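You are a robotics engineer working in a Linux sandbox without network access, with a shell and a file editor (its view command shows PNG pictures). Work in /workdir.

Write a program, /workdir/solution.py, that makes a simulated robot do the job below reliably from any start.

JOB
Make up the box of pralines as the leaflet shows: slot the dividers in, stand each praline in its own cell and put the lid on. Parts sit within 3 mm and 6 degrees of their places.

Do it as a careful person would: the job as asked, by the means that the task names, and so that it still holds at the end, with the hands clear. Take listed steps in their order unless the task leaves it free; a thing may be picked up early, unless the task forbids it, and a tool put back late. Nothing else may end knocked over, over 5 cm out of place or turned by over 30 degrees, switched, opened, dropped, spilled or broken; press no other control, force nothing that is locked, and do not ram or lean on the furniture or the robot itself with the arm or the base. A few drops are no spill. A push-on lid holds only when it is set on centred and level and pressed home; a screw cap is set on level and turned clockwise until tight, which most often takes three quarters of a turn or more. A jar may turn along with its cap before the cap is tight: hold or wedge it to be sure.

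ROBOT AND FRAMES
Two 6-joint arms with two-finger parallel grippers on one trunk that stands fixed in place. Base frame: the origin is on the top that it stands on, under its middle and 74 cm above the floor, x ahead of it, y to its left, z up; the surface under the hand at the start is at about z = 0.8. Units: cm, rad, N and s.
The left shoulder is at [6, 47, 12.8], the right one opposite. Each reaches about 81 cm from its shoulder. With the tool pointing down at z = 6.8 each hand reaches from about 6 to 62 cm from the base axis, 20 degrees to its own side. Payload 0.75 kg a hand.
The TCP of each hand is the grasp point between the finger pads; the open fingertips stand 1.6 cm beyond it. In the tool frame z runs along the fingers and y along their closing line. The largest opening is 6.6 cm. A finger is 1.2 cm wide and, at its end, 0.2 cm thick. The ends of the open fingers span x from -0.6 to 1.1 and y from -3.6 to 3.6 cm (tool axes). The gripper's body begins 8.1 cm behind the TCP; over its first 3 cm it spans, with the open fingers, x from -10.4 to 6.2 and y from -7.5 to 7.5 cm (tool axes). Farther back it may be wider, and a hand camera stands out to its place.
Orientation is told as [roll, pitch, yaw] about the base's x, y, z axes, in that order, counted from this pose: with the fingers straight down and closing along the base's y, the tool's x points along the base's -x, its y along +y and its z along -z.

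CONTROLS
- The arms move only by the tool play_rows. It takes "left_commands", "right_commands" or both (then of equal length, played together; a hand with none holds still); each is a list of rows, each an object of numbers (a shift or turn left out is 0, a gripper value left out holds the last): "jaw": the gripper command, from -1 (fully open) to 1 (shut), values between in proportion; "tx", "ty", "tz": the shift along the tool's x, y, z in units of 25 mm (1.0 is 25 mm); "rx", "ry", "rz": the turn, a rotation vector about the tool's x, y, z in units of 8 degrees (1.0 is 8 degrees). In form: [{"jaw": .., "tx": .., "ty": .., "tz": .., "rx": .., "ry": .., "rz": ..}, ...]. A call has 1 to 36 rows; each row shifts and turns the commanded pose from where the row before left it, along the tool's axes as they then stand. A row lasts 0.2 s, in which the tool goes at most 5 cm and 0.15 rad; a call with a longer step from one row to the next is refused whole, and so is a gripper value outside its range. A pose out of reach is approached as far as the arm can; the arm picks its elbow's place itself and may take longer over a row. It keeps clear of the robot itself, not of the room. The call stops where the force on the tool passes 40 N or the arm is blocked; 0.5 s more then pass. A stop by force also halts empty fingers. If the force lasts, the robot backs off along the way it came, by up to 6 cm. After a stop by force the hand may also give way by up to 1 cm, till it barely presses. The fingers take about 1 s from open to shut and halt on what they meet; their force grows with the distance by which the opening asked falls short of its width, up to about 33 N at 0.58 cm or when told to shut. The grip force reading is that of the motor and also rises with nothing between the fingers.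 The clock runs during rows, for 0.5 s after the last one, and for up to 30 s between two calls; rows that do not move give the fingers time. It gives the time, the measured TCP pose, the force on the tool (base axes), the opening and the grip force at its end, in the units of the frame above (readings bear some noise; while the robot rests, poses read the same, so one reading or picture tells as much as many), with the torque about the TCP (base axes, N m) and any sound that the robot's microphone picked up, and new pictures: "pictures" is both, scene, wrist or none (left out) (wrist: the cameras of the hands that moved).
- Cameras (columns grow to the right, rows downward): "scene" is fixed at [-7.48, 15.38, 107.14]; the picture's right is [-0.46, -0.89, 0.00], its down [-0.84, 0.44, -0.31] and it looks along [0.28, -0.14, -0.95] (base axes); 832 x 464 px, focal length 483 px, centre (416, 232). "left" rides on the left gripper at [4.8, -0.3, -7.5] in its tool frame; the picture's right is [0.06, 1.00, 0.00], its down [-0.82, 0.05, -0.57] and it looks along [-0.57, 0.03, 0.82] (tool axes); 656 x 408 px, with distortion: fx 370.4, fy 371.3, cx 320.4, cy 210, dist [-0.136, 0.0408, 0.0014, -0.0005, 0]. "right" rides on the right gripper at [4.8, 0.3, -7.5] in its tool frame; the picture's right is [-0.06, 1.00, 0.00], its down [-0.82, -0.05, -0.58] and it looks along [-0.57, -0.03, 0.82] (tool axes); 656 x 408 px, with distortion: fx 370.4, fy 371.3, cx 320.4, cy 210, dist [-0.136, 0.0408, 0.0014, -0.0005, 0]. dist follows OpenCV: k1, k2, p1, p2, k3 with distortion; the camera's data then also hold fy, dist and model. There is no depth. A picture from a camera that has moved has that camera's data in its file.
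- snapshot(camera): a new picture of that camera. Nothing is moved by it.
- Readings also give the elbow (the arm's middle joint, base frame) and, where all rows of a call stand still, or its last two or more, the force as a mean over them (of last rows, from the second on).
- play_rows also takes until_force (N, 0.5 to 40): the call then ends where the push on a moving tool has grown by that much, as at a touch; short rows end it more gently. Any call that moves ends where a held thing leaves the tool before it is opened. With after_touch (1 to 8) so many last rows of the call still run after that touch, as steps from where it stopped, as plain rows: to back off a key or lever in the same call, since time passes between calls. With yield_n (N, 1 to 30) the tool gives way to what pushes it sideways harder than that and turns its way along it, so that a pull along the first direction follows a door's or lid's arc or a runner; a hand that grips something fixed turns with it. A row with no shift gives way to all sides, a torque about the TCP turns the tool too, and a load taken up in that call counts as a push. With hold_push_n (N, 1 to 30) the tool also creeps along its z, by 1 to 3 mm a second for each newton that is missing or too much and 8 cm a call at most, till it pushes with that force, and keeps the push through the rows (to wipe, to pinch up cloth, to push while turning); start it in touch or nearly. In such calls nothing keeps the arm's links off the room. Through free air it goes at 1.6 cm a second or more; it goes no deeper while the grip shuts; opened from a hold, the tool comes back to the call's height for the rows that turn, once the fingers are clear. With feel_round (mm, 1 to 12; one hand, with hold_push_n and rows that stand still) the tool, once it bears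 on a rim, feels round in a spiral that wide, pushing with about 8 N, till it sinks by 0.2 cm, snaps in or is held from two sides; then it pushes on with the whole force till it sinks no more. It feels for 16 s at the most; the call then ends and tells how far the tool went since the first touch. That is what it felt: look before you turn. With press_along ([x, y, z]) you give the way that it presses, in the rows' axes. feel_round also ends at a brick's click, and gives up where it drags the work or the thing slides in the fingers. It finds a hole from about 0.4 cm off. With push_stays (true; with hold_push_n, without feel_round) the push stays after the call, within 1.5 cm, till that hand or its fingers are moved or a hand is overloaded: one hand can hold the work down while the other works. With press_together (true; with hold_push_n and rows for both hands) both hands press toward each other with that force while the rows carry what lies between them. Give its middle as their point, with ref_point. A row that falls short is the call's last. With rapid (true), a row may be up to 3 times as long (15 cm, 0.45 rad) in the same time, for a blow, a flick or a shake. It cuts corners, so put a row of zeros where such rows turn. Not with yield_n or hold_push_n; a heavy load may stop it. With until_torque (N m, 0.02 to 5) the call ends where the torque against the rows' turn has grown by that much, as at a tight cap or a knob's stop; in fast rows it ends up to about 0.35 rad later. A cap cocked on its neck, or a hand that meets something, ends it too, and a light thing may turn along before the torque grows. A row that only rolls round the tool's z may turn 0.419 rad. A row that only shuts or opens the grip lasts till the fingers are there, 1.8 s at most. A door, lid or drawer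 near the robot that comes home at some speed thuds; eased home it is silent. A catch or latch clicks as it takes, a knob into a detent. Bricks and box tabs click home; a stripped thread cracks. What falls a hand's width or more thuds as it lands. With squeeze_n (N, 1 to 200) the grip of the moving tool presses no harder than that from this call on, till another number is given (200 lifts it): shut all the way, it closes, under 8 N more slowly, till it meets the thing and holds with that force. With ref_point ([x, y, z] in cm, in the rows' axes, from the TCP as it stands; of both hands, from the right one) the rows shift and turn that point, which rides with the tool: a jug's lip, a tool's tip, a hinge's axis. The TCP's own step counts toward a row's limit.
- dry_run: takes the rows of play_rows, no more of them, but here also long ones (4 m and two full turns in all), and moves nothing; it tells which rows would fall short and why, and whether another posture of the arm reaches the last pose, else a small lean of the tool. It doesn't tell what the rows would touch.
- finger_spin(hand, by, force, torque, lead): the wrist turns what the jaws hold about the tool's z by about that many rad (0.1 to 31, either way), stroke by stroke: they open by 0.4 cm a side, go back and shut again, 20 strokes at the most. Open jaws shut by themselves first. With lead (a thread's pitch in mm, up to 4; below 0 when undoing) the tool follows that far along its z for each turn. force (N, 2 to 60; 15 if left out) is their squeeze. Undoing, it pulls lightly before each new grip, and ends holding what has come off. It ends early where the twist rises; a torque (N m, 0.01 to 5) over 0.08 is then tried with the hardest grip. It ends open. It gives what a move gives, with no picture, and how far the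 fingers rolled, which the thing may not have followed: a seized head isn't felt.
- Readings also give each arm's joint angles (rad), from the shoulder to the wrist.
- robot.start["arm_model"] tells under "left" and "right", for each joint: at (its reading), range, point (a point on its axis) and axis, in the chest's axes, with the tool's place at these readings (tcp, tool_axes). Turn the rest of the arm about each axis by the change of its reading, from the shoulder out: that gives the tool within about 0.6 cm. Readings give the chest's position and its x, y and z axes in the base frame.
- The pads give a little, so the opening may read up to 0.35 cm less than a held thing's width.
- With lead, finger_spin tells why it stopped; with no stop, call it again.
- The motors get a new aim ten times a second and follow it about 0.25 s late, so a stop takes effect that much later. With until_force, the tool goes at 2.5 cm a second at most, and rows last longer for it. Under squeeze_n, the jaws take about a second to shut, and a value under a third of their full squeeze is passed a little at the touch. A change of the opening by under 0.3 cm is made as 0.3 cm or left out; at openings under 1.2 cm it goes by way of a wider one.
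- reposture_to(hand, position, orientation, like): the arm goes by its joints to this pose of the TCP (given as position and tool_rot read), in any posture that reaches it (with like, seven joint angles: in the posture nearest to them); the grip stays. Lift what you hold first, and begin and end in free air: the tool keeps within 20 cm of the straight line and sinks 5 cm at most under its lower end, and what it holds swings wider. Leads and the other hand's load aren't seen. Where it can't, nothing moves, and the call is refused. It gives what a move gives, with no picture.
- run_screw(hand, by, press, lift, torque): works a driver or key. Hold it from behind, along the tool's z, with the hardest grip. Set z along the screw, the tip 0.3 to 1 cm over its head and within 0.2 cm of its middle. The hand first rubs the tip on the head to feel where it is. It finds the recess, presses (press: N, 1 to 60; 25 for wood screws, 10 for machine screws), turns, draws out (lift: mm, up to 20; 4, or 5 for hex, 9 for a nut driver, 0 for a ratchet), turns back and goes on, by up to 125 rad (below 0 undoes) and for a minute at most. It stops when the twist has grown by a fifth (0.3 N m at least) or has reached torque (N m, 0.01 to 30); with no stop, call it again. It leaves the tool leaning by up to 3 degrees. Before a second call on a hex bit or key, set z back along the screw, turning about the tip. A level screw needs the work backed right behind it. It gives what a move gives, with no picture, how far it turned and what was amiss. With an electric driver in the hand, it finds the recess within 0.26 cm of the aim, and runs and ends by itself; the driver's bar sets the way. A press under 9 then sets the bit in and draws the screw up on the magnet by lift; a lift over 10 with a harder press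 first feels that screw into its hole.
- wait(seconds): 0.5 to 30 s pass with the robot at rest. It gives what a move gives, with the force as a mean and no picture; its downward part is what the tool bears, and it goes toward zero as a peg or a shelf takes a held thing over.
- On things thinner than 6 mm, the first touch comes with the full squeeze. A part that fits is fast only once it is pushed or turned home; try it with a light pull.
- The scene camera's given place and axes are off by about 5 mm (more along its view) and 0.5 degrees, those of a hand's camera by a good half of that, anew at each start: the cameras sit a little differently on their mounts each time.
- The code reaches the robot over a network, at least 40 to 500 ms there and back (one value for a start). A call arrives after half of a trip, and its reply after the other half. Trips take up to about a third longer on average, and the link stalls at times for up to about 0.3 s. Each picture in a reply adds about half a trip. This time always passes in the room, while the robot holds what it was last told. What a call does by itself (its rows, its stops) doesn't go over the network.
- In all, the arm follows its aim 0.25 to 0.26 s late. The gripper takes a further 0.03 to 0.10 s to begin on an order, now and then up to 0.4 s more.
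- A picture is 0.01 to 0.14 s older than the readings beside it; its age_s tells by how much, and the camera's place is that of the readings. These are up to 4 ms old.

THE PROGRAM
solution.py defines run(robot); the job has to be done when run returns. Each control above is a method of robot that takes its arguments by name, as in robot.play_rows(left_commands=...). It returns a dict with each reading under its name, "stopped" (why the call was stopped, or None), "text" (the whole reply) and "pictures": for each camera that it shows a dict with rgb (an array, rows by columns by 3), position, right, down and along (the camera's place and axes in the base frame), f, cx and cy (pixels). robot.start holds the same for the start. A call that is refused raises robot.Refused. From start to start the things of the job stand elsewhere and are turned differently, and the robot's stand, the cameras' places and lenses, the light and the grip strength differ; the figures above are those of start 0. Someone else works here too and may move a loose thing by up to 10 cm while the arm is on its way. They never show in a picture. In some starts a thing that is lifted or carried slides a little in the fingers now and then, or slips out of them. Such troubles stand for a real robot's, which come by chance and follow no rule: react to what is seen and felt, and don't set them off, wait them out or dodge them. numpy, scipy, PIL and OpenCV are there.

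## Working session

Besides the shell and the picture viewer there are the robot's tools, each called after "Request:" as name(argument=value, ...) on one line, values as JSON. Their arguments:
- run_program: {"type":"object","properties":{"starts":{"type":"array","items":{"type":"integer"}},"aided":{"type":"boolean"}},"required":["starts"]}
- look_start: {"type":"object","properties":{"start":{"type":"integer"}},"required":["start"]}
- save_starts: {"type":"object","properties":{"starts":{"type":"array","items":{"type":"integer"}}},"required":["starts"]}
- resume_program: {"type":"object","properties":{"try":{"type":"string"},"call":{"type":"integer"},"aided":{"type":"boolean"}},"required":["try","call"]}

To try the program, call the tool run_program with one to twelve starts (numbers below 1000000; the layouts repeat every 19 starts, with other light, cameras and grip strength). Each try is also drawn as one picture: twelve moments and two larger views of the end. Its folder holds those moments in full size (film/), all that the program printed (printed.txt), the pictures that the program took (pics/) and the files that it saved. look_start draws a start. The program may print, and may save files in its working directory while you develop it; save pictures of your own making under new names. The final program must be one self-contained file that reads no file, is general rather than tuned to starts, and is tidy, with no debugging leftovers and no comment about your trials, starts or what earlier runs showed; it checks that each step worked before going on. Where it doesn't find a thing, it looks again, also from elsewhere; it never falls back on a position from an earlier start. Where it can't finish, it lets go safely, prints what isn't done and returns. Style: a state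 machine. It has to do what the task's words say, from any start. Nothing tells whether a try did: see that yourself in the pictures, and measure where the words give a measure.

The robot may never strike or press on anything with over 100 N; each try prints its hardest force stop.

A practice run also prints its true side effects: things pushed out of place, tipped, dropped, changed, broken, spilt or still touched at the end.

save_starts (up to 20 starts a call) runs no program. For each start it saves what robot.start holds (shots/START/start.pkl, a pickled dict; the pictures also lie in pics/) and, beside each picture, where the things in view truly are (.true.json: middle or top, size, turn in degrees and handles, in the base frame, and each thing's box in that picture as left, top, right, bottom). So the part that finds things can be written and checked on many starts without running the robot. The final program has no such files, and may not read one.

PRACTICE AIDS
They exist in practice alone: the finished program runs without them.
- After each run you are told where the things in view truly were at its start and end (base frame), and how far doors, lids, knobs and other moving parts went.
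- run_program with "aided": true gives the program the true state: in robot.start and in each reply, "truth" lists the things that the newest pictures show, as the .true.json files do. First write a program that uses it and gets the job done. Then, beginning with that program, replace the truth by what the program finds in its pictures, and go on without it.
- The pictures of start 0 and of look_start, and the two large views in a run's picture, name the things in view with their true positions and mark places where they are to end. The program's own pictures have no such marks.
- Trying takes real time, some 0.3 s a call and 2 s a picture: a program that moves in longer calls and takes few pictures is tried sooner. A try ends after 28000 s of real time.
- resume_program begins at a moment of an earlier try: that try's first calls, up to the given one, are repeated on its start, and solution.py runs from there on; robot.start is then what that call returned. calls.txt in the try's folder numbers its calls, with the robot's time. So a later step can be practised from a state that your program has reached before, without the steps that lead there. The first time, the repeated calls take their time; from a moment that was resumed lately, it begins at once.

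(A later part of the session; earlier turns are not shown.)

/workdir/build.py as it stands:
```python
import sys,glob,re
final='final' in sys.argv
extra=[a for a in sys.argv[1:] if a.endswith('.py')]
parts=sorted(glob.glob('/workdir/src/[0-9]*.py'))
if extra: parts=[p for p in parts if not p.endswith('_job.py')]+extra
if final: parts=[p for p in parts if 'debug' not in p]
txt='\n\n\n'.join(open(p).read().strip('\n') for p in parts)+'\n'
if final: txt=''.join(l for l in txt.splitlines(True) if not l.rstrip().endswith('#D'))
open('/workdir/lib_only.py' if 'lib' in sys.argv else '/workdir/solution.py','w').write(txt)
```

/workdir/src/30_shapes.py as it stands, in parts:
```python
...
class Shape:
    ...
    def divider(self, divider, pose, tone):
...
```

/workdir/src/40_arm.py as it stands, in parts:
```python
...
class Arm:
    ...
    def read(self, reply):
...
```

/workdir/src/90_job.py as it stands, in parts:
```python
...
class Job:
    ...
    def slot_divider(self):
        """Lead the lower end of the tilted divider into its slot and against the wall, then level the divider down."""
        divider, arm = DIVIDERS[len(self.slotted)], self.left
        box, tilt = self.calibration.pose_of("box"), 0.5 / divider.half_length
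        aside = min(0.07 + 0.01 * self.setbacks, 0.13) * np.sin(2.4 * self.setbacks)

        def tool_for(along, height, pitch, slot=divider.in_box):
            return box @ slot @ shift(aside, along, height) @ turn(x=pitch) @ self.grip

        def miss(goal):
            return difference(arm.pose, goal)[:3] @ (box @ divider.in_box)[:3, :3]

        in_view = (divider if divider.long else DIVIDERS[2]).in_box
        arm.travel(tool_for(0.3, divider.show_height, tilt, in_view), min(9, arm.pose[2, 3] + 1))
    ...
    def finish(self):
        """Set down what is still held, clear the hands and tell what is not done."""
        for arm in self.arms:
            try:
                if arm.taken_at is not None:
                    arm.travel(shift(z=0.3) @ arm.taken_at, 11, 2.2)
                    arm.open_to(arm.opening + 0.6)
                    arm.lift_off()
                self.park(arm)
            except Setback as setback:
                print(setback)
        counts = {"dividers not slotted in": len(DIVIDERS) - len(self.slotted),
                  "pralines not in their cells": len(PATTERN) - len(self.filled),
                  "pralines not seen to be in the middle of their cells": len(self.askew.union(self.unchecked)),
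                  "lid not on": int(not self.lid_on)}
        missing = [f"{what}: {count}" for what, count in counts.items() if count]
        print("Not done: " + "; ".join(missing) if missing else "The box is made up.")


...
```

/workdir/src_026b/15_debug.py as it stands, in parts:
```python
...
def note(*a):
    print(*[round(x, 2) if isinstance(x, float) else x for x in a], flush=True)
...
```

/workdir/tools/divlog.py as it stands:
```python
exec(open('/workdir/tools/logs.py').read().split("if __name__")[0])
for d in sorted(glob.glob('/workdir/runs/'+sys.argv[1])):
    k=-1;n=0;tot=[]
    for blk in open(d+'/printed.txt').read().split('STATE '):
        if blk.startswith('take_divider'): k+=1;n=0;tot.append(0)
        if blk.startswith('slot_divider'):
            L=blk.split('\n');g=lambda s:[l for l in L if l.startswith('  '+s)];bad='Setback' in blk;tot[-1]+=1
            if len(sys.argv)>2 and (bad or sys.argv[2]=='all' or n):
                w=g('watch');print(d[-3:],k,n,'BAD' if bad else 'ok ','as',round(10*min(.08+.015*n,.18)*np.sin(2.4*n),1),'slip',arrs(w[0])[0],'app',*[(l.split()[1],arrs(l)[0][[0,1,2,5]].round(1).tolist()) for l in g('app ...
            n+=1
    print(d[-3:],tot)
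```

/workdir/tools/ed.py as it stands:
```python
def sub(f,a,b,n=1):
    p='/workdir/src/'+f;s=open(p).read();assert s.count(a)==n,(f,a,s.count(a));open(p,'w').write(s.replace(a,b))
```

```bash
cd /workdir && python tools/divlog.py '02[3-7]*' all > /tmp/d.txt; python - <<'EOF'
import re,numpy as np,collections
d=collections.defaultdict(list)
for l in open('/tmp/d.txt'):
    m=re.match(r'\S+ (\d) (\d+) (BAD|ok ) as (\S+) .*?P2\[(.*?)\].*?P3\[(.*?)\]',l)
    if m:
        k,n=int(m[1]),int(m[2]); d[('long%d'%k if k<2 else 'short',min(n,3),m[3])].append((float(m[5].split()[0]),float(m[6].split()[0]),float(m[6].split()[2])))
for k in sorted(d):
    v=np.array(d[k]); print(k,len(v),'P2',v[:,0].mean().round(2),v[:,0].std().round(2),'P3',v[:,1].mean().round(2),v[:,1].std().round(2), v[:,[0,2]].tolist() if k[2]=='BAD' else '')
EOF
```

```text
('long0', 0, 'BAD') 3 P2 0.93 0.98 P3 -1.8 0.5 [[-0.2, 5.5], [0.8, 5.4], [2.2, 4.8]]
('long0', 0, 'ok ') 27 P2 -0.06 0.82 P3 -0.1 0.68 
('long0', 1, 'ok ') 3 P2 0.2 0.22 P3 0.83 0.29 
('long1', 0, 'BAD') 10 P2 1.01 0.84 P3 0.51 0.82 [[2.3, 9.4], [0.3, 7.7], [-0.9, -1.0], [0.7, 5.2], [0.8, 5.4], [1.3, 8.1], [1.3, 4.8], [1.2, 6.2], [1.9, 6.5], [1.2, 7.6]]
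('long1', 0, 'ok ') 20 P2 0.12 0.72 P3 -0.1 0.42 
('long1', 1, 'BAD') 4 P2 0.88 0.54 P3 0.28 1.18 [[0.5, -1.2], [1.5, 6.0], [1.3, 9.4], [0.2, 5.2]]
('long1', 1, 'ok ') 6 P2 0.07 0.61 P3 -0.03 0.67 
('long1', 2, 'BAD') 3 P2 1.63 0.41 P3 -0.8 0.65 [[1.7, -1.4], [1.1, 7.2], [2.1, 4.6]]
('long1', 2, 'ok ') 1 P2 1.3 0.0 P3 -0.8 0.0 
('long1', 3, 'BAD') 7 P2 0.73 0.49 P3 0.89 0.71 [[0.2, -0.7], [0.6, -1.5], [1.2, -2.7], [-0.1, 0.6], [1.1, 8.9], [1.3, 5.9], [0.8, 5.3]]
('long1', 3, 'ok ') 3 P2 0.67 0.26 P3 -0.53 0.05 
('short', 0, 'BAD') 19 P2 -1.5 0.66 P3 -1.15 0.48 [[-1.9, 11.1], [-1.4, -1.3], [-1.1, 7.5], [-1.8, 11.1], [-1.6, 8.4], [-1.7, 7.0], [-0.1, 7.3], [-1.6, 11.2], [-1.7, 9.2], [-3.1, 12.4], [-1.0, 11.2], [-1.3, 9.3], [-1.4, 10.9], [-1.3, 11.3], [-0.3, 8.2], [-2.5, 12.0], [-1.7, 11.7], [-1.0, 13.0], [-2.0, 10.5]]
('short', 0, 'ok ') 71 P2 -0.27 0.64 P3 0.44 0.48 
('short', 1, 'BAD') 2 P2 -2.05 0.05 P3 -0.95 0.35 [[-2.1, 6.7], [-2.0, 12.0]]
('short', 1, 'ok ') 17 P2 -0.14 0.47 P3 0.69 0.51 
('short', 2, 'BAD') 2 P2 -1.1 0.9 P3 -2.45 1.15 [[-2.0, 12.0], [-0.2, 8.5]]
('short', 3, 'ok ') 2 P2 -0.05 0.15 P3 0.6 0.6 
```

```bash
cd /workdir && cp -r src src_027 && cat > /tmp/e.py <<'EOF'
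exec(open('tools/ed.py').read())
f='90_job.py'
sub(f,'''        aside = min(0.07 + 0.01 * self.setbacks, 0.13) * np.sin(2.4 * self.setbacks)
''','''        groping = min(0.07 + 0.01 * self.setbacks, 0.13) * np.sin(2.4 * self.setbacks)
        aside = -0.01 - groping if divider.long else 0.05 + groping
''')
sub(f,'''        except Setback as setback:
            print("Setback:", setback)
            state = setback.state or state
''','''        except (Setback, ValueError) as setback:  # a fit that has nothing to go by raises ValueError
            print("Setback:", setback)
            if not isinstance(setback, Setback): import traceback; note("VALUE ERROR", traceback.format_exc())  #D
            state = getattr(setback, "state", None) or state
''')
EOF
python /tmp/e.py; python build.py final; python tools/lint.py; python build.py
```

```text
once: ['run']
undefined: set()
attrs never read: {'state'}
longest [120, 120, 120, 120, 120] 0
```

Request:
run_program(starts=[19001,19003,19011,19005,19000,19004,19006,19017,19018,19007,19002,19008])

```text
start 19001: the program ran to its end; ended at 1539 s after 663 calls; force stops 0; side effects: none; picture: runs/028_start19001/film.png
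truly, at the start (base frame, cm): long divider middle [10.9, 26.0, 1.7], turned -90.0 degrees; long divider middle [13.7, 26.0, 1.7], turned -90.0 degrees; short divider middle [16.5, 26.0, 1.7], turned -90.0 degrees; short divider middle [19.3, 26.0, 1.7], turned -90.0 degrees; short divider middle [22.1, 26.0, 1.7], turned -90.0 degrees; dark praline middle [36.3, -1.3, 1.2], turned -9.0 degrees; dark praline middle [6.1, -9.8, 1.2], turned 120.0 degrees; dark praline middle [24.8, -22.0, 2.6], turned 162.0 degrees; dark praline middle [35.2, -40.3, 1.2], turned -82.0 degrees; cherry praline middle [17.0, -34.1, 2.7], turned -167.0 degrees; cherry praline middle [39.0, -7.0, 1.3], turned -176.0 degrees; cherry praline middle [9.2, -28.2, 1.3], turned -84.0 degrees; cherry praline middle [33.6, -17.7, 1.3], turned 120.0 degrees; pistachio praline middle [39.1, -23.4, 1.2], turned 131.0 degrees; pistachio praline middle [6.8, -16.7, 1.2], turned 10.0 degrees; layered praline middle [1.8, -23.1, 1.2], turned -84.0 degrees
truly, at the end (base frame, cm): long divider middle [23.0, -0.1, 2.1], turned -90.0 degrees; long divider middle [19.0, -0.1, 2.1], turned -90.0 degrees; short divider middle [21.0, -4.1, 2.1], turned 0.0 degrees; short divider middle [21.0, 0.0, 2.1], turned 0.0 degrees; short divider middle [21.0, 3.9, 2.1], turned 0.0 degrees; dark praline middle [21.2, -2.0, 2.4], turned -26.0 degrees; dark praline middle [17.0, 5.9, 2.4], turned 154.0 degrees; dark praline middle [25.1, -6.0, 2.4], turned 153.0 degrees; dark praline middle [21.1, 2.0, 2.4], turned -57.0 degrees; cherry praline middle [21.1, 5.9, 2.5], turned -171.0 degrees; cherry praline middle [21.0, -6.1, 2.5], turned -126.0 degrees; cherry praline middle [17.1, -6.2, 2.5], turned -38.0 degrees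; cherry praline middle [25.0, 5.9, 2.5], turned -119.0 degrees; pistachio praline middle [25.1, -2.1, 2.4], turned 98.0 degrees; pistachio praline middle [17.0, 1.9, 2.4], turned 78.0 degrees; layered praline middle [25.0, 2.1, 2.4], turned -90.0 degrees

start 19003: the program ran to its end; ended at 1599 s after 727 calls; force stops 0; side effects: none; picture: runs/028_start19003/film.png
truly, at the start (base frame, cm): long divider middle [20.9, 36.0, 1.7], turned -90.0 degrees; long divider middle [23.7, 36.0, 1.7], turned -90.0 degrees; short divider middle [26.5, 36.0, 1.7], turned -90.0 degrees; short divider middle [29.3, 36.0, 1.7], turned -90.0 degrees; short divider middle [32.1, 36.0, 1.7], turned -90.0 degrees; dark praline middle [18.4, -32.8, 1.2], turned 53.0 degrees; dark praline middle [25.8, -16.4, 2.6], turned 127.0 degrees; dark praline middle [12.0, -15.6, 1.2], turned 64.0 degrees; dark praline middle [49.0, -9.1, 1.2], turned 111.0 degrees; cherry praline middle [47.6, -2.4, 1.3], turned 109.0 degrees; cherry praline middle [32.1, -3.9, 1.3], turned -52.0 degrees; cherry praline middle [42.5, -7.6, 1.5], turned -132.0 degrees; cherry praline middle [31.0, -26.0, 2.7], turned -56.0 degrees; pistachio praline middle [41.6, 14.6, 1.2], turned -95.0 degrees; pistachio praline middle [18.5, -27.1, 1.2], turned -56.0 degrees; layered praline middle [18.9, 2.7, 1.2], turned -28.0 degrees
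truly, at the end (base frame, cm): long divider middle [33.0, 10.1, 2.1], turned -90.0 degrees; long divider middle [28.9, 10.1, 2.1], turned -90.0 degrees; short divider middle [31.0, 6.1, 2.1], turned 0.0 degrees; short divider middle [30.9, 10.0, 2.1], turned 0.0 degrees; short divider middle [30.9, 14.0, 2.1], turned 0.0 degrees; dark praline middle [30.9, 8.1, 2.4], turned 112.0 degrees; dark praline middle [35.0, 4.0, 2.4], turned 118.0 degrees; dark praline middle [26.9, 16.1, 2.4], turned 95.0 degrees; dark praline middle [31.0, 12.1, 2.4], turned 139.0 degrees; cherry praline middle [30.8, 16.0, 2.5], turned 107.0 degrees; cherry praline middle [31.0, 4.0, 2.5], turned -84.0 degrees; cherry praline middle [34.9, 16.2, 2.5], turned -22.0 degrees; cherry praline middle [26.9, 4.0, 2.5], turned -56.0 degrees; pistachio praline middle [26.9, 11.9, 2.4], turned -124.0 degrees; pistachio praline middle [35.0, 8.1, 2.4], turned -40.0 degrees; layered praline middle [34.9, 12.0, 2.4], turned 0.0 degrees

start 19011: the program ran to its end; ended at 1827 s after 752 calls; force stops 0; side effects: none; picture: runs/028_start19011/film.png
truly, at the start (base frame, cm): long divider middle [20.9, 36.0, 1.7], turned -90.0 degrees; long divider middle [23.7, 36.0, 1.7], turned -90.0 degrees; short divider middle [26.5, 36.0, 1.7], turned -90.0 degrees; short divider middle [29.3, 36.0, 1.7], turned -90.0 degrees; short divider middle [32.1, 36.0, 1.7], turned -90.0 degrees; dark praline middle [43.1, 6.2, 1.2], turned -36.0 degrees; dark praline middle [29.1, -10.0, 2.6], turned -3.0 degrees; dark praline middle [13.9, -23.1, 1.2], turned -167.0 degrees; dark praline middle [30.2, -23.2, 2.6], turned 36.0 degrees; cherry praline middle [49.7, 3.9, 1.3], turned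 18.0 degrees; cherry praline middle [31.5, -36.2, 1.3], turned -45.0 degrees; cherry praline middle [47.0, -21.4, 1.4], turned -18.0 degrees; cherry praline middle [45.9, -32.3, 1.3], turned -178.0 degrees; pistachio praline middle [42.1, 21.9, 1.2], turned -12.0 degrees; pistachio praline middle [37.9, -2.4, 1.2], turned 14.0 degrees; layered praline middle [47.1, -11.3, 1.2], turned -17.0 degrees
truly, at the end (base frame, cm): long divider middle [33.0, 10.1, 2.1], turned -90.0 degrees; long divider middle [28.9, 10.0, 2.1], turned -90.0 degrees; short divider middle [30.9, 6.0, 2.1], turned 0.0 degrees; short divider middle [31.0, 10.0, 2.1], turned 0.0 degrees; short divider middle [30.9, 14.1, 2.1], turned 0.0 degrees; dark praline middle [26.9, 15.9, 2.4], turned -65.0 degrees; dark praline middle [31.0, 8.0, 2.4], turned -25.0 degrees; dark praline middle [31.0, 12.1, 2.4], turned -120.0 degrees; dark praline middle [35.1, 4.0, 2.4], turned 32.0 degrees; cherry praline middle [35.0, 16.1, 2.5], turned -14.0 degrees; cherry praline middle [26.8, 4.0, 2.5], turned -29.0 degrees; cherry praline middle [30.8, 16.2, 2.5], turned 150.0 degrees; cherry praline middle [31.0, 3.9, 2.5], turned -148.0 degrees; pistachio praline middle [27.0, 12.1, 2.4], turned -32.0 degrees; pistachio praline middle [34.9, 8.0, 2.4], turned 57.0 degrees; layered praline middle [34.9, 12.0, 2.4], turned 0.0 degrees

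start 19005: the program ran to its end; ended at 1246 s after 570 calls; force stops 0; side effects: none; picture: runs/028_start19005/film.png
truly, at the start (base frame, cm): long divider middle [20.9, 21.0, 1.7], turned -90.0 degrees; long divider middle [23.7, 21.0, 1.7], turned -90.0 degrees; short divider middle [26.5, 21.0, 1.7], turned -90.0 degrees; short divider middle [29.3, 21.0, 1.7], turned -90.0 degrees; short divider middle [32.1, 21.0, 1.7], turned -90.0 degrees; dark praline middle [33.0, -33.9, 2.6], turned 144.0 degrees; dark praline middle [49.4, -21.5, 1.2], turned 129.0 degrees; dark praline middle [38.7, -50.4, 1.2], turned -10.0 degrees; dark praline middle [43.7, -24.3, 1.2], turned 51.0 degrees; cherry praline middle [45.7, -43.5, 1.3], turned -121.0 degrees; cherry praline middle [26.3, -49.3, 1.3], turned 65.0 degrees; cherry praline middle [26.7, -28.8, 2.7], turned 169.0 degrees; cherry praline middle [34.1, -26.1, 2.7], turned 69.0 degrees; pistachio praline middle [50.3, -10.5, 1.2], turned 175.0 degrees; layered praline middle [32.7, -52.0, 1.2], turned 80.0 degrees; layered praline middle [22.0, -19.2, 1.2], turned -166.0 degrees
truly, at the end (base frame, cm): long divider middle [33.0, -5.0, 2.1], turned -90.0 degrees; long divider middle [29.0, -5.0, 2.1], turned -90.0 degrees; short divider middle [31.0, -9.0, 2.1], turned 0.0 degrees; short divider middle [31.0, -5.0, 2.1], turned 0.0 degrees; short divider middle [30.9, -1.0, 2.1], turned 0.0 degrees; dark praline middle [31.0, -3.0, 2.4], turned 159.0 degrees; dark praline middle [27.0, 1.1, 2.4], turned 179.0 degrees; dark praline middle [35.0, -11.1, 2.4], turned 47.0 degrees; dark praline middle [30.9, -6.9, 2.4], turned 88.0 degrees; cherry praline middle [34.8, 1.1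, 2.5], turned -88.0 degrees; cherry praline middle [30.8, 1.0, 2.5], turned 172.0 degrees; cherry praline middle [26.9, -11.1, 2.5], turned 170.0 degrees; cherry praline middle [30.9, -11.0, 2.5], turned 86.0 degrees; pistachio praline middle [35.0, -7.0, 2.4], turned -83.0 degrees; pistachio praline middle [26.9, -3.0, 2.4], turned -141.0 degrees; layered praline middle [26.9, -7.0, 2.4], turned -180.0 degrees

start 19000: the program ran to its end; ended at 1379 s after 604 calls; force stops 0; side effects: none; picture: runs/028_start19000/film.png
truly, at the start (base frame, cm): long divider middle [20.9, 31.0, 1.7], turned -90.0 degrees; long divider middle [23.7, 31.0, 1.7], turned -90.0 degrees; short divider middle [26.5, 31.0, 1.7], turned -90.0 degrees; short divider middle [29.3, 31.0, 1.7], turned -90.0 degrees; short divider middle [32.1, 31.0, 1.7], turned -90.0 degrees; dark praline middle [13.5, -9.5, 1.2], turned 8.0 degrees; dark praline middle [36.5, -27.0, 2.6], turned -129.0 degrees; dark praline middle [39.9, -42.5, 1.2], turned -64.0 degrees; dark praline middle [16.5, -14.7, 1.2], turned -20.0 degrees; cherry praline middle [19.0, -22.3, 1.3], turned -70.0 degrees; cherry praline middle [48.6, 0.2, 1.3], turned -151.0 degrees; cherry praline middle [16.0, -0.1, 1.3], turned 27.0 degrees; cherry praline middle [35.2, -36.3, 2.7], turned 89.0 degrees; pistachio praline middle [17.4, 9.4, 1.2], turned -39.0 degrees; pistachio praline middle [14.3, -31.7, 1.2], turned 60.0 degrees; layered praline middle [25.1, -23.9, 2.6], turned -87.0 degrees
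truly, at the end (base frame, cm): long divider middle [33.0, 4.9, 2.1], turned -90.0 degrees; long divider middle [29.0, 4.9, 2.1], turned -90.0 degrees; short divider middle [31.0, 1.0, 2.1], turned 0.0 degrees; short divider middle [31.0, 4.9, 2.1], turned 0.0 degrees; short divider middle [31.0, 8.9, 2.1], turned 0.0 degrees; dark praline middle [27.0, 10.9, 2.4], turned 52.0 degrees; dark praline middle [31.0, 6.9, 2.4], turned -118.0 degrees; dark praline middle [31.0, 3.0, 2.4], turned -24.0 degrees; dark praline middle [35.1, -1.0, 2.4], turned -43.0 degrees; cherry praline middle [30.9, -1.2, 2.5], turned -25.0 degrees; cherry praline middle [35.0, 10.9, 2.5], turned -150.0 degrees; cherry praline middle [31.1, 11.0, 2.5], turned 60.0 degrees; cherry praline middle [26.9, -1.1, 2.5], turned 117.0 degrees; pistachio praline middle [27.1, 6.9, 2.4], turned -11.0 degrees; pistachio praline middle [35.1, 3.0, 2.4], turned 39.0 degrees; layered praline middle [34.9, 6.9, 2.4], turned -90.0 degrees

start 19004: the program ran to its end; ended at 1215 s after 551 calls; force stops 0; side effects: none; picture: runs/028_start19004/film.png
truly, at the start (base frame, cm): long divider middle [15.9, 31.0, 1.7], turned -90.0 degrees; long divider middle [18.7, 31.0, 1.7], turned -90.0 degrees; short divider middle [21.5, 31.0, 1.7], turned -90.0 degrees; short divider middle [24.3, 31.0, 1.7], turned -90.0 degrees; short divider middle [27.1, 31.0, 1.7], turned -90.0 degrees; dark praline middle [7.9, 9.6, 1.2], turned -117.0 degrees; dark praline middle [29.0, -15.0, 2.6], turned 153.0 degrees; dark praline middle [6.1, -11.7, 1.2], turned -50.0 degrees; dark praline middle [21.9, -18.4, 2.6], turned 150.0 degrees; cherry praline middle [43.8, -25.0, 1.3], turned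 -77.0 degrees; cherry praline middle [38.2, 3.3, 1.3], turned 161.0 degrees; cherry praline middle [23.9, -41.5, 1.3], turned 25.0 degrees; cherry praline middle [9.5, -18.7, 1.3], turned -147.0 degrees; pistachio praline middle [13.4, 2.9, 1.2], turned 33.0 degrees; pistachio praline middle [37.4, 10.0, 1.2], turned -142.0 degrees; layered praline middle [27.7, -9.1, 1.2], turned 113.0 degrees
truly, at the end (base frame, cm): long divider middle [28.1, 5.0, 2.1], turned -90.0 degrees; long divider middle [24.1, 5.0, 2.1], turned -90.0 degrees; short divider middle [26.1, 1.0, 2.1], turned 0.0 degrees; short divider middle [26.1, 5.0, 2.1], turned 0.0 degrees; short divider middle [26.1, 9.0, 2.1], turned 0.0 degrees; dark praline middle [26.1, 7.0, 2.4], turned -88.0 degrees; dark praline middle [30.2, -0.9, 2.4], turned 137.0 degrees; dark praline middle [22.2, 11.1, 2.4], turned 59.0 degrees; dark praline middle [26.3, 3.0, 2.4], turned 139.0 degrees; cherry praline middle [22.0, -1.0, 2.5], turned -61.0 degrees; cherry praline middle [30.1, 11.2, 2.5], turned 161.0 degrees; cherry praline middle [26.0, 11.0, 2.5], turned -3.0 degrees; cherry praline middle [26.0, -1.0, 2.5], turned 167.0 degrees; pistachio praline middle [30.1, 3.0, 2.4], turned -9.0 degrees; pistachio praline middle [22.0, 7.0, 2.4], turned -160.0 degrees; layered praline middle [30.1, 7.1, 2.4], turned 90.0 degrees

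start 19006: the program ran to its end; ended at 1513 s after 651 calls; force stops 0; side effects: none; picture: runs/028_start19006/film.png
truly, at the start (base frame, cm): long divider middle [10.9, 26.0, 1.7], turned -90.0 degrees; long divider middle [13.7, 26.0, 1.7], turned -90.0 degrees; short divider middle [16.5, 26.0, 1.7], turned -90.0 degrees; short divider middle [19.3, 26.0, 1.7], turned -90.0 degrees; short divider middle [22.1, 26.0, 1.7], turned -90.0 degrees; dark praline middle [35.9, 2.3, 1.2], turned -173.0 degrees; dark praline middle [2.4, -22.4, 1.2], turned 40.0 degrees; dark praline middle [7.4, -10.9, 1.2], turned -153.0 degrees; cherry praline middle [24.3, -47.8, 1.3], turned 55.0 degrees; cherry praline middle [32.4, -40.7, 1.3], turned -16.0 degrees; cherry praline middle [39.3, -21.3, 1.3], turned 105.0 degrees; cherry praline middle [25.4, -28.9, 2.7], turned 44.0 degrees; pistachio praline middle [30.3, -13.8, 1.2], turned 119.0 degrees; pistachio praline middle [33.3, -25.8, 1.4], turned 90.0 degrees; layered praline middle [17.9, -31.1, 2.6], turned 165.0 degrees; layered praline middle [20.8, -21.3, 2.6], turned 154.0 degrees
truly, at the end (base frame, cm): long divider middle [23.0, -0.1, 2.1], turned -90.0 degrees; long divider middle [19.0, -0.1, 2.1], turned -90.0 degrees; short divider middle [21.0, -4.1, 2.1], turned 0.0 degrees; short divider middle [21.0, -0.1, 2.1], turned 0.0 degrees; short divider middle [21.0, 3.9, 2.1], turned 0.0 degrees; dark praline middle [17.1, 5.9, 2.4], turned -113.0 degrees; dark praline middle [20.9, -2.0, 2.4], turned -21.0 degrees; dark praline middle [25.1, -6.1, 2.4], turned -152.0 degrees; dark praline middle [21.1, 1.9, 2.4], turned 40.0 degrees; cherry praline middle [24.9,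 5.8, 2.5], turned 100.0 degrees; cherry praline middle [21.0, 5.9, 2.5], turned 121.0 degrees; cherry praline middle [16.9, -6.2, 2.5], turned 151.0 degrees; cherry praline middle [21.0, -6.2, 2.5], turned 53.0 degrees; pistachio praline middle [25.1, -2.0, 2.4], turned 57.0 degrees; pistachio praline middle [16.9, 2.0, 2.4], turned 137.0 degrees; layered praline middle [17.0, -2.1, 2.4], turned 180.0 degrees

start 19017: the program ran to its end; ended at 1305 s after 579 calls; force stops 0; side effects: none; picture: runs/028_start19017/film.png
truly, at the start (base frame, cm): long divider middle [20.9, 21.0, 1.7], turned -90.0 degrees; long divider middle [23.7, 21.0, 1.7], turned -90.0 degrees; short divider middle [26.5, 21.0, 1.7], turned -90.0 degrees; short divider middle [29.3, 21.0, 1.7], turned -90.0 degrees; short divider middle [32.1, 21.0, 1.7], turned -90.0 degrees; dark praline middle [19.0, -22.2, 1.2], turned 19.0 degrees; dark praline middle [34.8, -48.7, 1.2], turned 77.0 degrees; dark praline middle [43.3, -50.9, 1.2], turned -57.0 degrees; dark praline middle [46.1, -42.0, 1.2], turned 8.0 degrees; cherry praline middle [11.8, -21.4, 1.3], turned -111.0 degrees; cherry praline middle [42.2, -18.4, 1.3], turned 144.0 degrees; cherry praline middle [23.9, -51.5, 1.3], turned -30.0 degrees; cherry praline middle [40.9, -40.5, 2.7], turned 50.0 degrees; pistachio praline middle [18.1, -35.3, 1.2], turned 41.0 degrees; pistachio praline middle [19.5, -15.4, 1.2], turned -32.0 degrees; layered praline middle [34.5, -30.1, 2.6], turned 103.0 degrees
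truly, at the end (base frame, cm): long divider middle [33.0, -5.1, 2.1], turned -90.0 degrees; long divider middle [29.0, -5.1, 2.1], turned -90.0 degrees; short divider middle [31.0, -9.0, 2.1], turned 0.0 degrees; short divider middle [31.0, -5.0, 2.1], turned 0.0 degrees; short divider middle [30.9, -1.0, 2.1], turned 0.0 degrees; dark praline middle [27.0, 1.0, 2.4], turned 60.0 degrees; dark praline middle [31.1, -3.1, 2.4], turned 46.0 degrees; dark praline middle [35.0, -11.1, 2.4], turned 1.0 degrees; dark praline middle [31.1, -7.1, 2.4], turned 54.0 degrees; cherry praline middle [30.9, -11.1, 2.5], turned -140.0 degrees; cherry praline middle [26.9, -11.2, 2.5], turned 174.0 degrees; cherry praline middle [31.0, 0.9, 2.5], turned 31.0 degrees; cherry praline middle [34.9, 0.9, 2.5], turned 82.0 degrees; pistachio praline middle [27.0, -3.0, 2.4], turned 57.0 degrees; pistachio praline middle [35.0, -7.0, 2.4], turned -44.0 degrees; layered praline middle [27.0, -7.0, 2.4], turned -180.0 degrees

start 19018: the program ran to its end; ended at 1965 s after 775 calls; force stops 0; side effects: none; picture: runs/028_start19018/film.png
truly, at the start (base frame, cm): long divider middle [20.9, 36.0, 1.7], turned -90.0 degrees; long divider middle [23.7, 36.0, 1.7], turned -90.0 degrees; short divider middle [26.5, 36.0, 1.7], turned -90.0 degrees; short divider middle [29.3, 36.0, 1.7], turned -90.0 degrees; short divider middle [32.1, 36.0, 1.7], turned -90.0 degrees; dark praline middle [44.5, -15.1, 1.2], turned 1.0 degrees; dark praline middle [19.3, -22.3, 1.2], turned 80.0 degrees; dark praline middle [47.5, -15.6, 1.2], turned -23.0 degrees; dark praline middle [42.8, -0.9, 1.2], turned 5.0 degrees; cherry praline middle [47.2, -25.0, 1.3],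 turned -51.0 degrees; cherry praline middle [44.3, -34.7, 1.3], turned 86.0 degrees; cherry praline middle [17.0, -4.4, 1.3], turned 168.0 degrees; cherry praline middle [19.7, 4.5, 1.3], turned -172.0 degrees; pistachio praline middle [17.5, 18.2, 1.2], turned 170.0 degrees; pistachio praline middle [15.1, -31.2, 1.2], turned 154.0 degrees; layered praline middle [29.9, -24.7, 2.6], turned 162.0 degrees
truly, at the end (base frame, cm): long divider middle [32.9, 10.0, 2.1], turned -90.0 degrees; long divider middle [28.9, 10.0, 2.1], turned -90.0 degrees; short divider middle [30.9, 6.0, 2.1], turned 0.0 degrees; short divider middle [30.8, 10.0, 2.1], turned 0.0 degrees; short divider middle [30.9, 14.0, 2.1], turned 0.0 degrees; dark praline middle [30.9, 8.0, 2.4], turned 91.0 degrees; dark praline middle [31.0, 12.1, 2.4], turned 119.0 degrees; dark praline middle [26.9, 16.0, 2.4], turned 101.0 degrees; dark praline middle [35.0, 4.0, 2.4], turned 22.0 degrees; cherry praline middle [27.0, 3.9, 2.5], turned -96.0 degrees; cherry praline middle [31.0, 4.1, 2.5], turned 117.0 degrees; cherry praline middle [30.9, 16.1, 2.5], turned -136.0 degrees; cherry praline middle [35.0, 16.0, 2.5], turned 158.0 degrees; pistachio praline middle [26.8, 11.9, 2.4], turned -174.0 degrees; pistachio praline middle [35.0, 8.0, 2.4], turned -158.0 degrees; layered praline middle [34.8, 11.9, 2.4], turned -90.0 degrees

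start 19007: the program ran to its end; ended at 1832 s after 736 calls; force stops 0; side effects: none; picture: runs/028_start19007/film.png
truly, at the start (base frame, cm): long divider middle [20.9, 36.0, 1.7], turned -90.0 degrees; long divider middle [23.7, 36.0, 1.7], turned -90.0 degrees; short divider middle [26.5, 36.0, 1.7], turned -90.0 degrees; short divider middle [29.3, 36.0, 1.7], turned -90.0 degrees; short divider middle [32.1, 36.0, 1.7], turned -90.0 degrees; dark praline middle [42.6, -7.5, 1.7], turned 79.0 degrees; dark praline middle [28.8, -15.9, 2.6], turned 122.0 degrees; dark praline middle [18.7, -15.2, 1.2], turned 120.0 degrees; dark praline middle [48.1, -9.1, 1.2], turned 143.0 degrees; cherry praline middle [49.4, -17.0, 1.3], turned 123.0 degrees; cherry praline middle [44.6, -27.0, 1.3], turned -25.0 degrees; cherry praline middle [21.6, -9.6, 2.7], turned -12.0 degrees; cherry praline middle [36.9, -23.0, 2.7], turned 177.0 degrees; pistachio praline middle [43.3, -1.9, 1.2], turned 38.0 degrees; pistachio praline middle [36.9, -15.4, 2.6], turned -105.0 degrees; layered praline middle [42.3, 8.5, 1.2], turned -166.0 degrees
truly, at the end (base frame, cm): long divider middle [32.9, 10.0, 2.1], turned -90.0 degrees; long divider middle [29.0, 10.0, 2.1], turned -90.0 degrees; short divider middle [30.9, 6.0, 2.1], turned 0.0 degrees; short divider middle [30.9, 10.0, 2.1], turned 0.0 degrees; short divider middle [30.9, 14.0, 2.1], turned 0.0 degrees; dark praline middle [30.9, 12.1, 2.4], turned -128.0 degrees; dark praline middle [34.9, 4.0, 2.4], turned 118.0 degrees; dark praline middle [26.9, 16.0, 2.4], turned -138.0 degrees; dark praline middle [31.0, 8.1, 2.4], turned 125.0 degrees; cherry praline middle [30.8, 16.2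, 2.5], turned 151.0 degrees; cherry praline middle [35.0, 16.1, 2.5], turned 60.0 degrees; cherry praline middle [26.9, 3.9, 2.5], turned -10.0 degrees; cherry praline middle [30.9, 4.0, 2.5], turned 180.0 degrees; pistachio praline middle [27.0, 12.0, 2.4], turned 62.0 degrees; pistachio praline middle [35.0, 8.1, 2.4], turned -101.0 degrees; layered praline middle [34.9, 12.0, 2.4], turned 90.0 degrees

start 19002: the program ran to its end; ended at 1552 s after 676 calls; force stops 0; side effects: none; picture: runs/028_start19002/film.png
truly, at the start (base frame, cm): long divider middle [20.9, 36.0, 1.7], turned -90.0 degrees; long divider middle [23.7, 36.0, 1.7], turned -90.0 degrees; short divider middle [26.5, 36.0, 1.7], turned -90.0 degrees; short divider middle [29.3, 36.0, 1.7], turned -90.0 degrees; short divider middle [32.1, 36.0, 1.7], turned -90.0 degrees; dark praline middle [49.1, 1.4, 1.2], turned -140.0 degrees; dark praline middle [42.7, -35.0, 1.2], turned 162.0 degrees; dark praline middle [43.4, -9.4, 1.2], turned 29.0 degrees; dark praline middle [35.5, -26.6, 2.6], turned 141.0 degrees; cherry praline middle [35.4, -14.7, 2.7], turned 142.0 degrees; cherry praline middle [19.2, -9.7, 1.3], turned -171.0 degrees; cherry praline middle [12.3, -5.3, 1.3], turned 55.0 degrees; cherry praline middle [12.5, -17.6, 1.3], turned -17.0 degrees; pistachio praline middle [32.0, -6.8, 2.6], turned 147.0 degrees; pistachio praline middle [18.9, -21.5, 1.2], turned 102.0 degrees; layered praline middle [31.9, -37.8, 1.2], turned 93.0 degrees
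truly, at the end (base frame, cm): long divider middle [33.0, 10.1, 2.1], turned -90.0 degrees; long divider middle [29.0, 10.1, 2.1], turned -90.0 degrees; short divider middle [30.9, 6.1, 2.1], turned 0.0 degrees; short divider middle [30.9, 10.1, 2.1], turned 0.0 degrees; short divider middle [30.9, 14.0, 2.1], turned 0.0 degrees; dark praline middle [26.9, 16.1, 2.4], turned -169.0 degrees; dark praline middle [31.1, 12.0, 2.4], turned -166.0 degrees; dark praline middle [31.0, 8.0, 2.4], turned 72.0 degrees; dark praline middle [35.1, 4.1, 2.4], turned 151.0 degrees; cherry praline middle [31.0, 4.0, 2.5], turned 143.0 degrees; cherry praline middle [26.9, 4.0, 2.5], turned -125.0 degrees; cherry praline middle [35.0, 16.2, 2.5], turned 98.0 degrees; cherry praline middle [30.9, 16.1, 2.5], turned 30.0 degrees; pistachio praline middle [27.0, 12.0, 2.4], turned 169.0 degrees; pistachio praline middle [35.0, 8.1, 2.4], turned -66.0 degrees; layered praline middle [34.9, 11.9, 2.4], turned 0.0 degrees

start 19008: the program ran to its end; ended at 1526 s after 668 calls; force stops 0; side effects: none; picture: runs/028_start19008/film.png
truly, at the start (base frame, cm): long divider middle [20.9, 36.0, 1.7], turned -90.0 degrees; long divider middle [23.7, 36.0, 1.7], turned -90.0 degrees; short divider middle [26.5, 36.0, 1.7], turned -90.0 degrees; short divider middle [29.3, 36.0, 1.7], turned -90.0 degrees; short divider middle [32.1, 36.0, 1.7], turned -90.0 degrees; dark praline middle [43.7, -29.3, 1.2], turned 152.0 degrees; dark praline middle [42.0, 5.1, 1.2], turned -66.0 degrees; dark praline middle [15.4, -30.4, 1.2], turned 120.0 degrees; dark praline middle [14.7, -12.5, 1.2], turned -47.0 degrees; cherry praline middle [46.4, -1.3, 1.3],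 turned -169.0 degrees; cherry praline middle [34.8, -21.6, 2.7], turned -37.0 degrees; cherry praline middle [20.1, -2.9, 1.3], turned 114.0 degrees; cherry praline middle [42.8, -6.2, 1.3], turned -27.0 degrees; pistachio praline middle [42.4, -13.0, 1.2], turned 174.0 degrees; layered praline middle [29.6, -18.7, 2.6], turned -93.0 degrees; layered praline middle [14.3, -23.0, 1.2], turned 123.0 degrees
truly, at the end (base frame, cm): long divider middle [33.0, 9.9, 2.1], turned -90.0 degrees; long divider middle [29.0, 9.9, 2.1], turned -90.0 degrees; short divider middle [31.0, 5.9, 2.1], turned 0.0 degrees; short divider middle [31.0, 9.9, 2.1], turned 0.0 degrees; short divider middle [31.0, 13.9, 2.1], turned 0.0 degrees; dark praline middle [31.1, 8.0, 2.4], turned 106.0 degrees; dark praline middle [27.1, 16.1, 2.4], turned -112.0 degrees; dark praline middle [35.0, 3.9, 2.4], turned 132.0 degrees; dark praline middle [31.1, 11.9, 2.4], turned -17.0 degrees; cherry praline middle [31.0, 16.1, 2.5], turned 153.0 degrees; cherry praline middle [27.0, 3.8, 2.5], turned -37.0 degrees; cherry praline middle [35.0, 15.9, 2.5], turned 148.0 degrees; cherry praline middle [30.9, 3.8, 2.5], turned 1.0 degrees; pistachio praline middle [27.0, 11.9, 2.4], turned -71.0 degrees; pistachio praline middle [35.2, 7.9, 2.4], turned -122.0 degrees; layered praline middle [35.0, 11.9, 2.4], turned -90.0 degrees
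```

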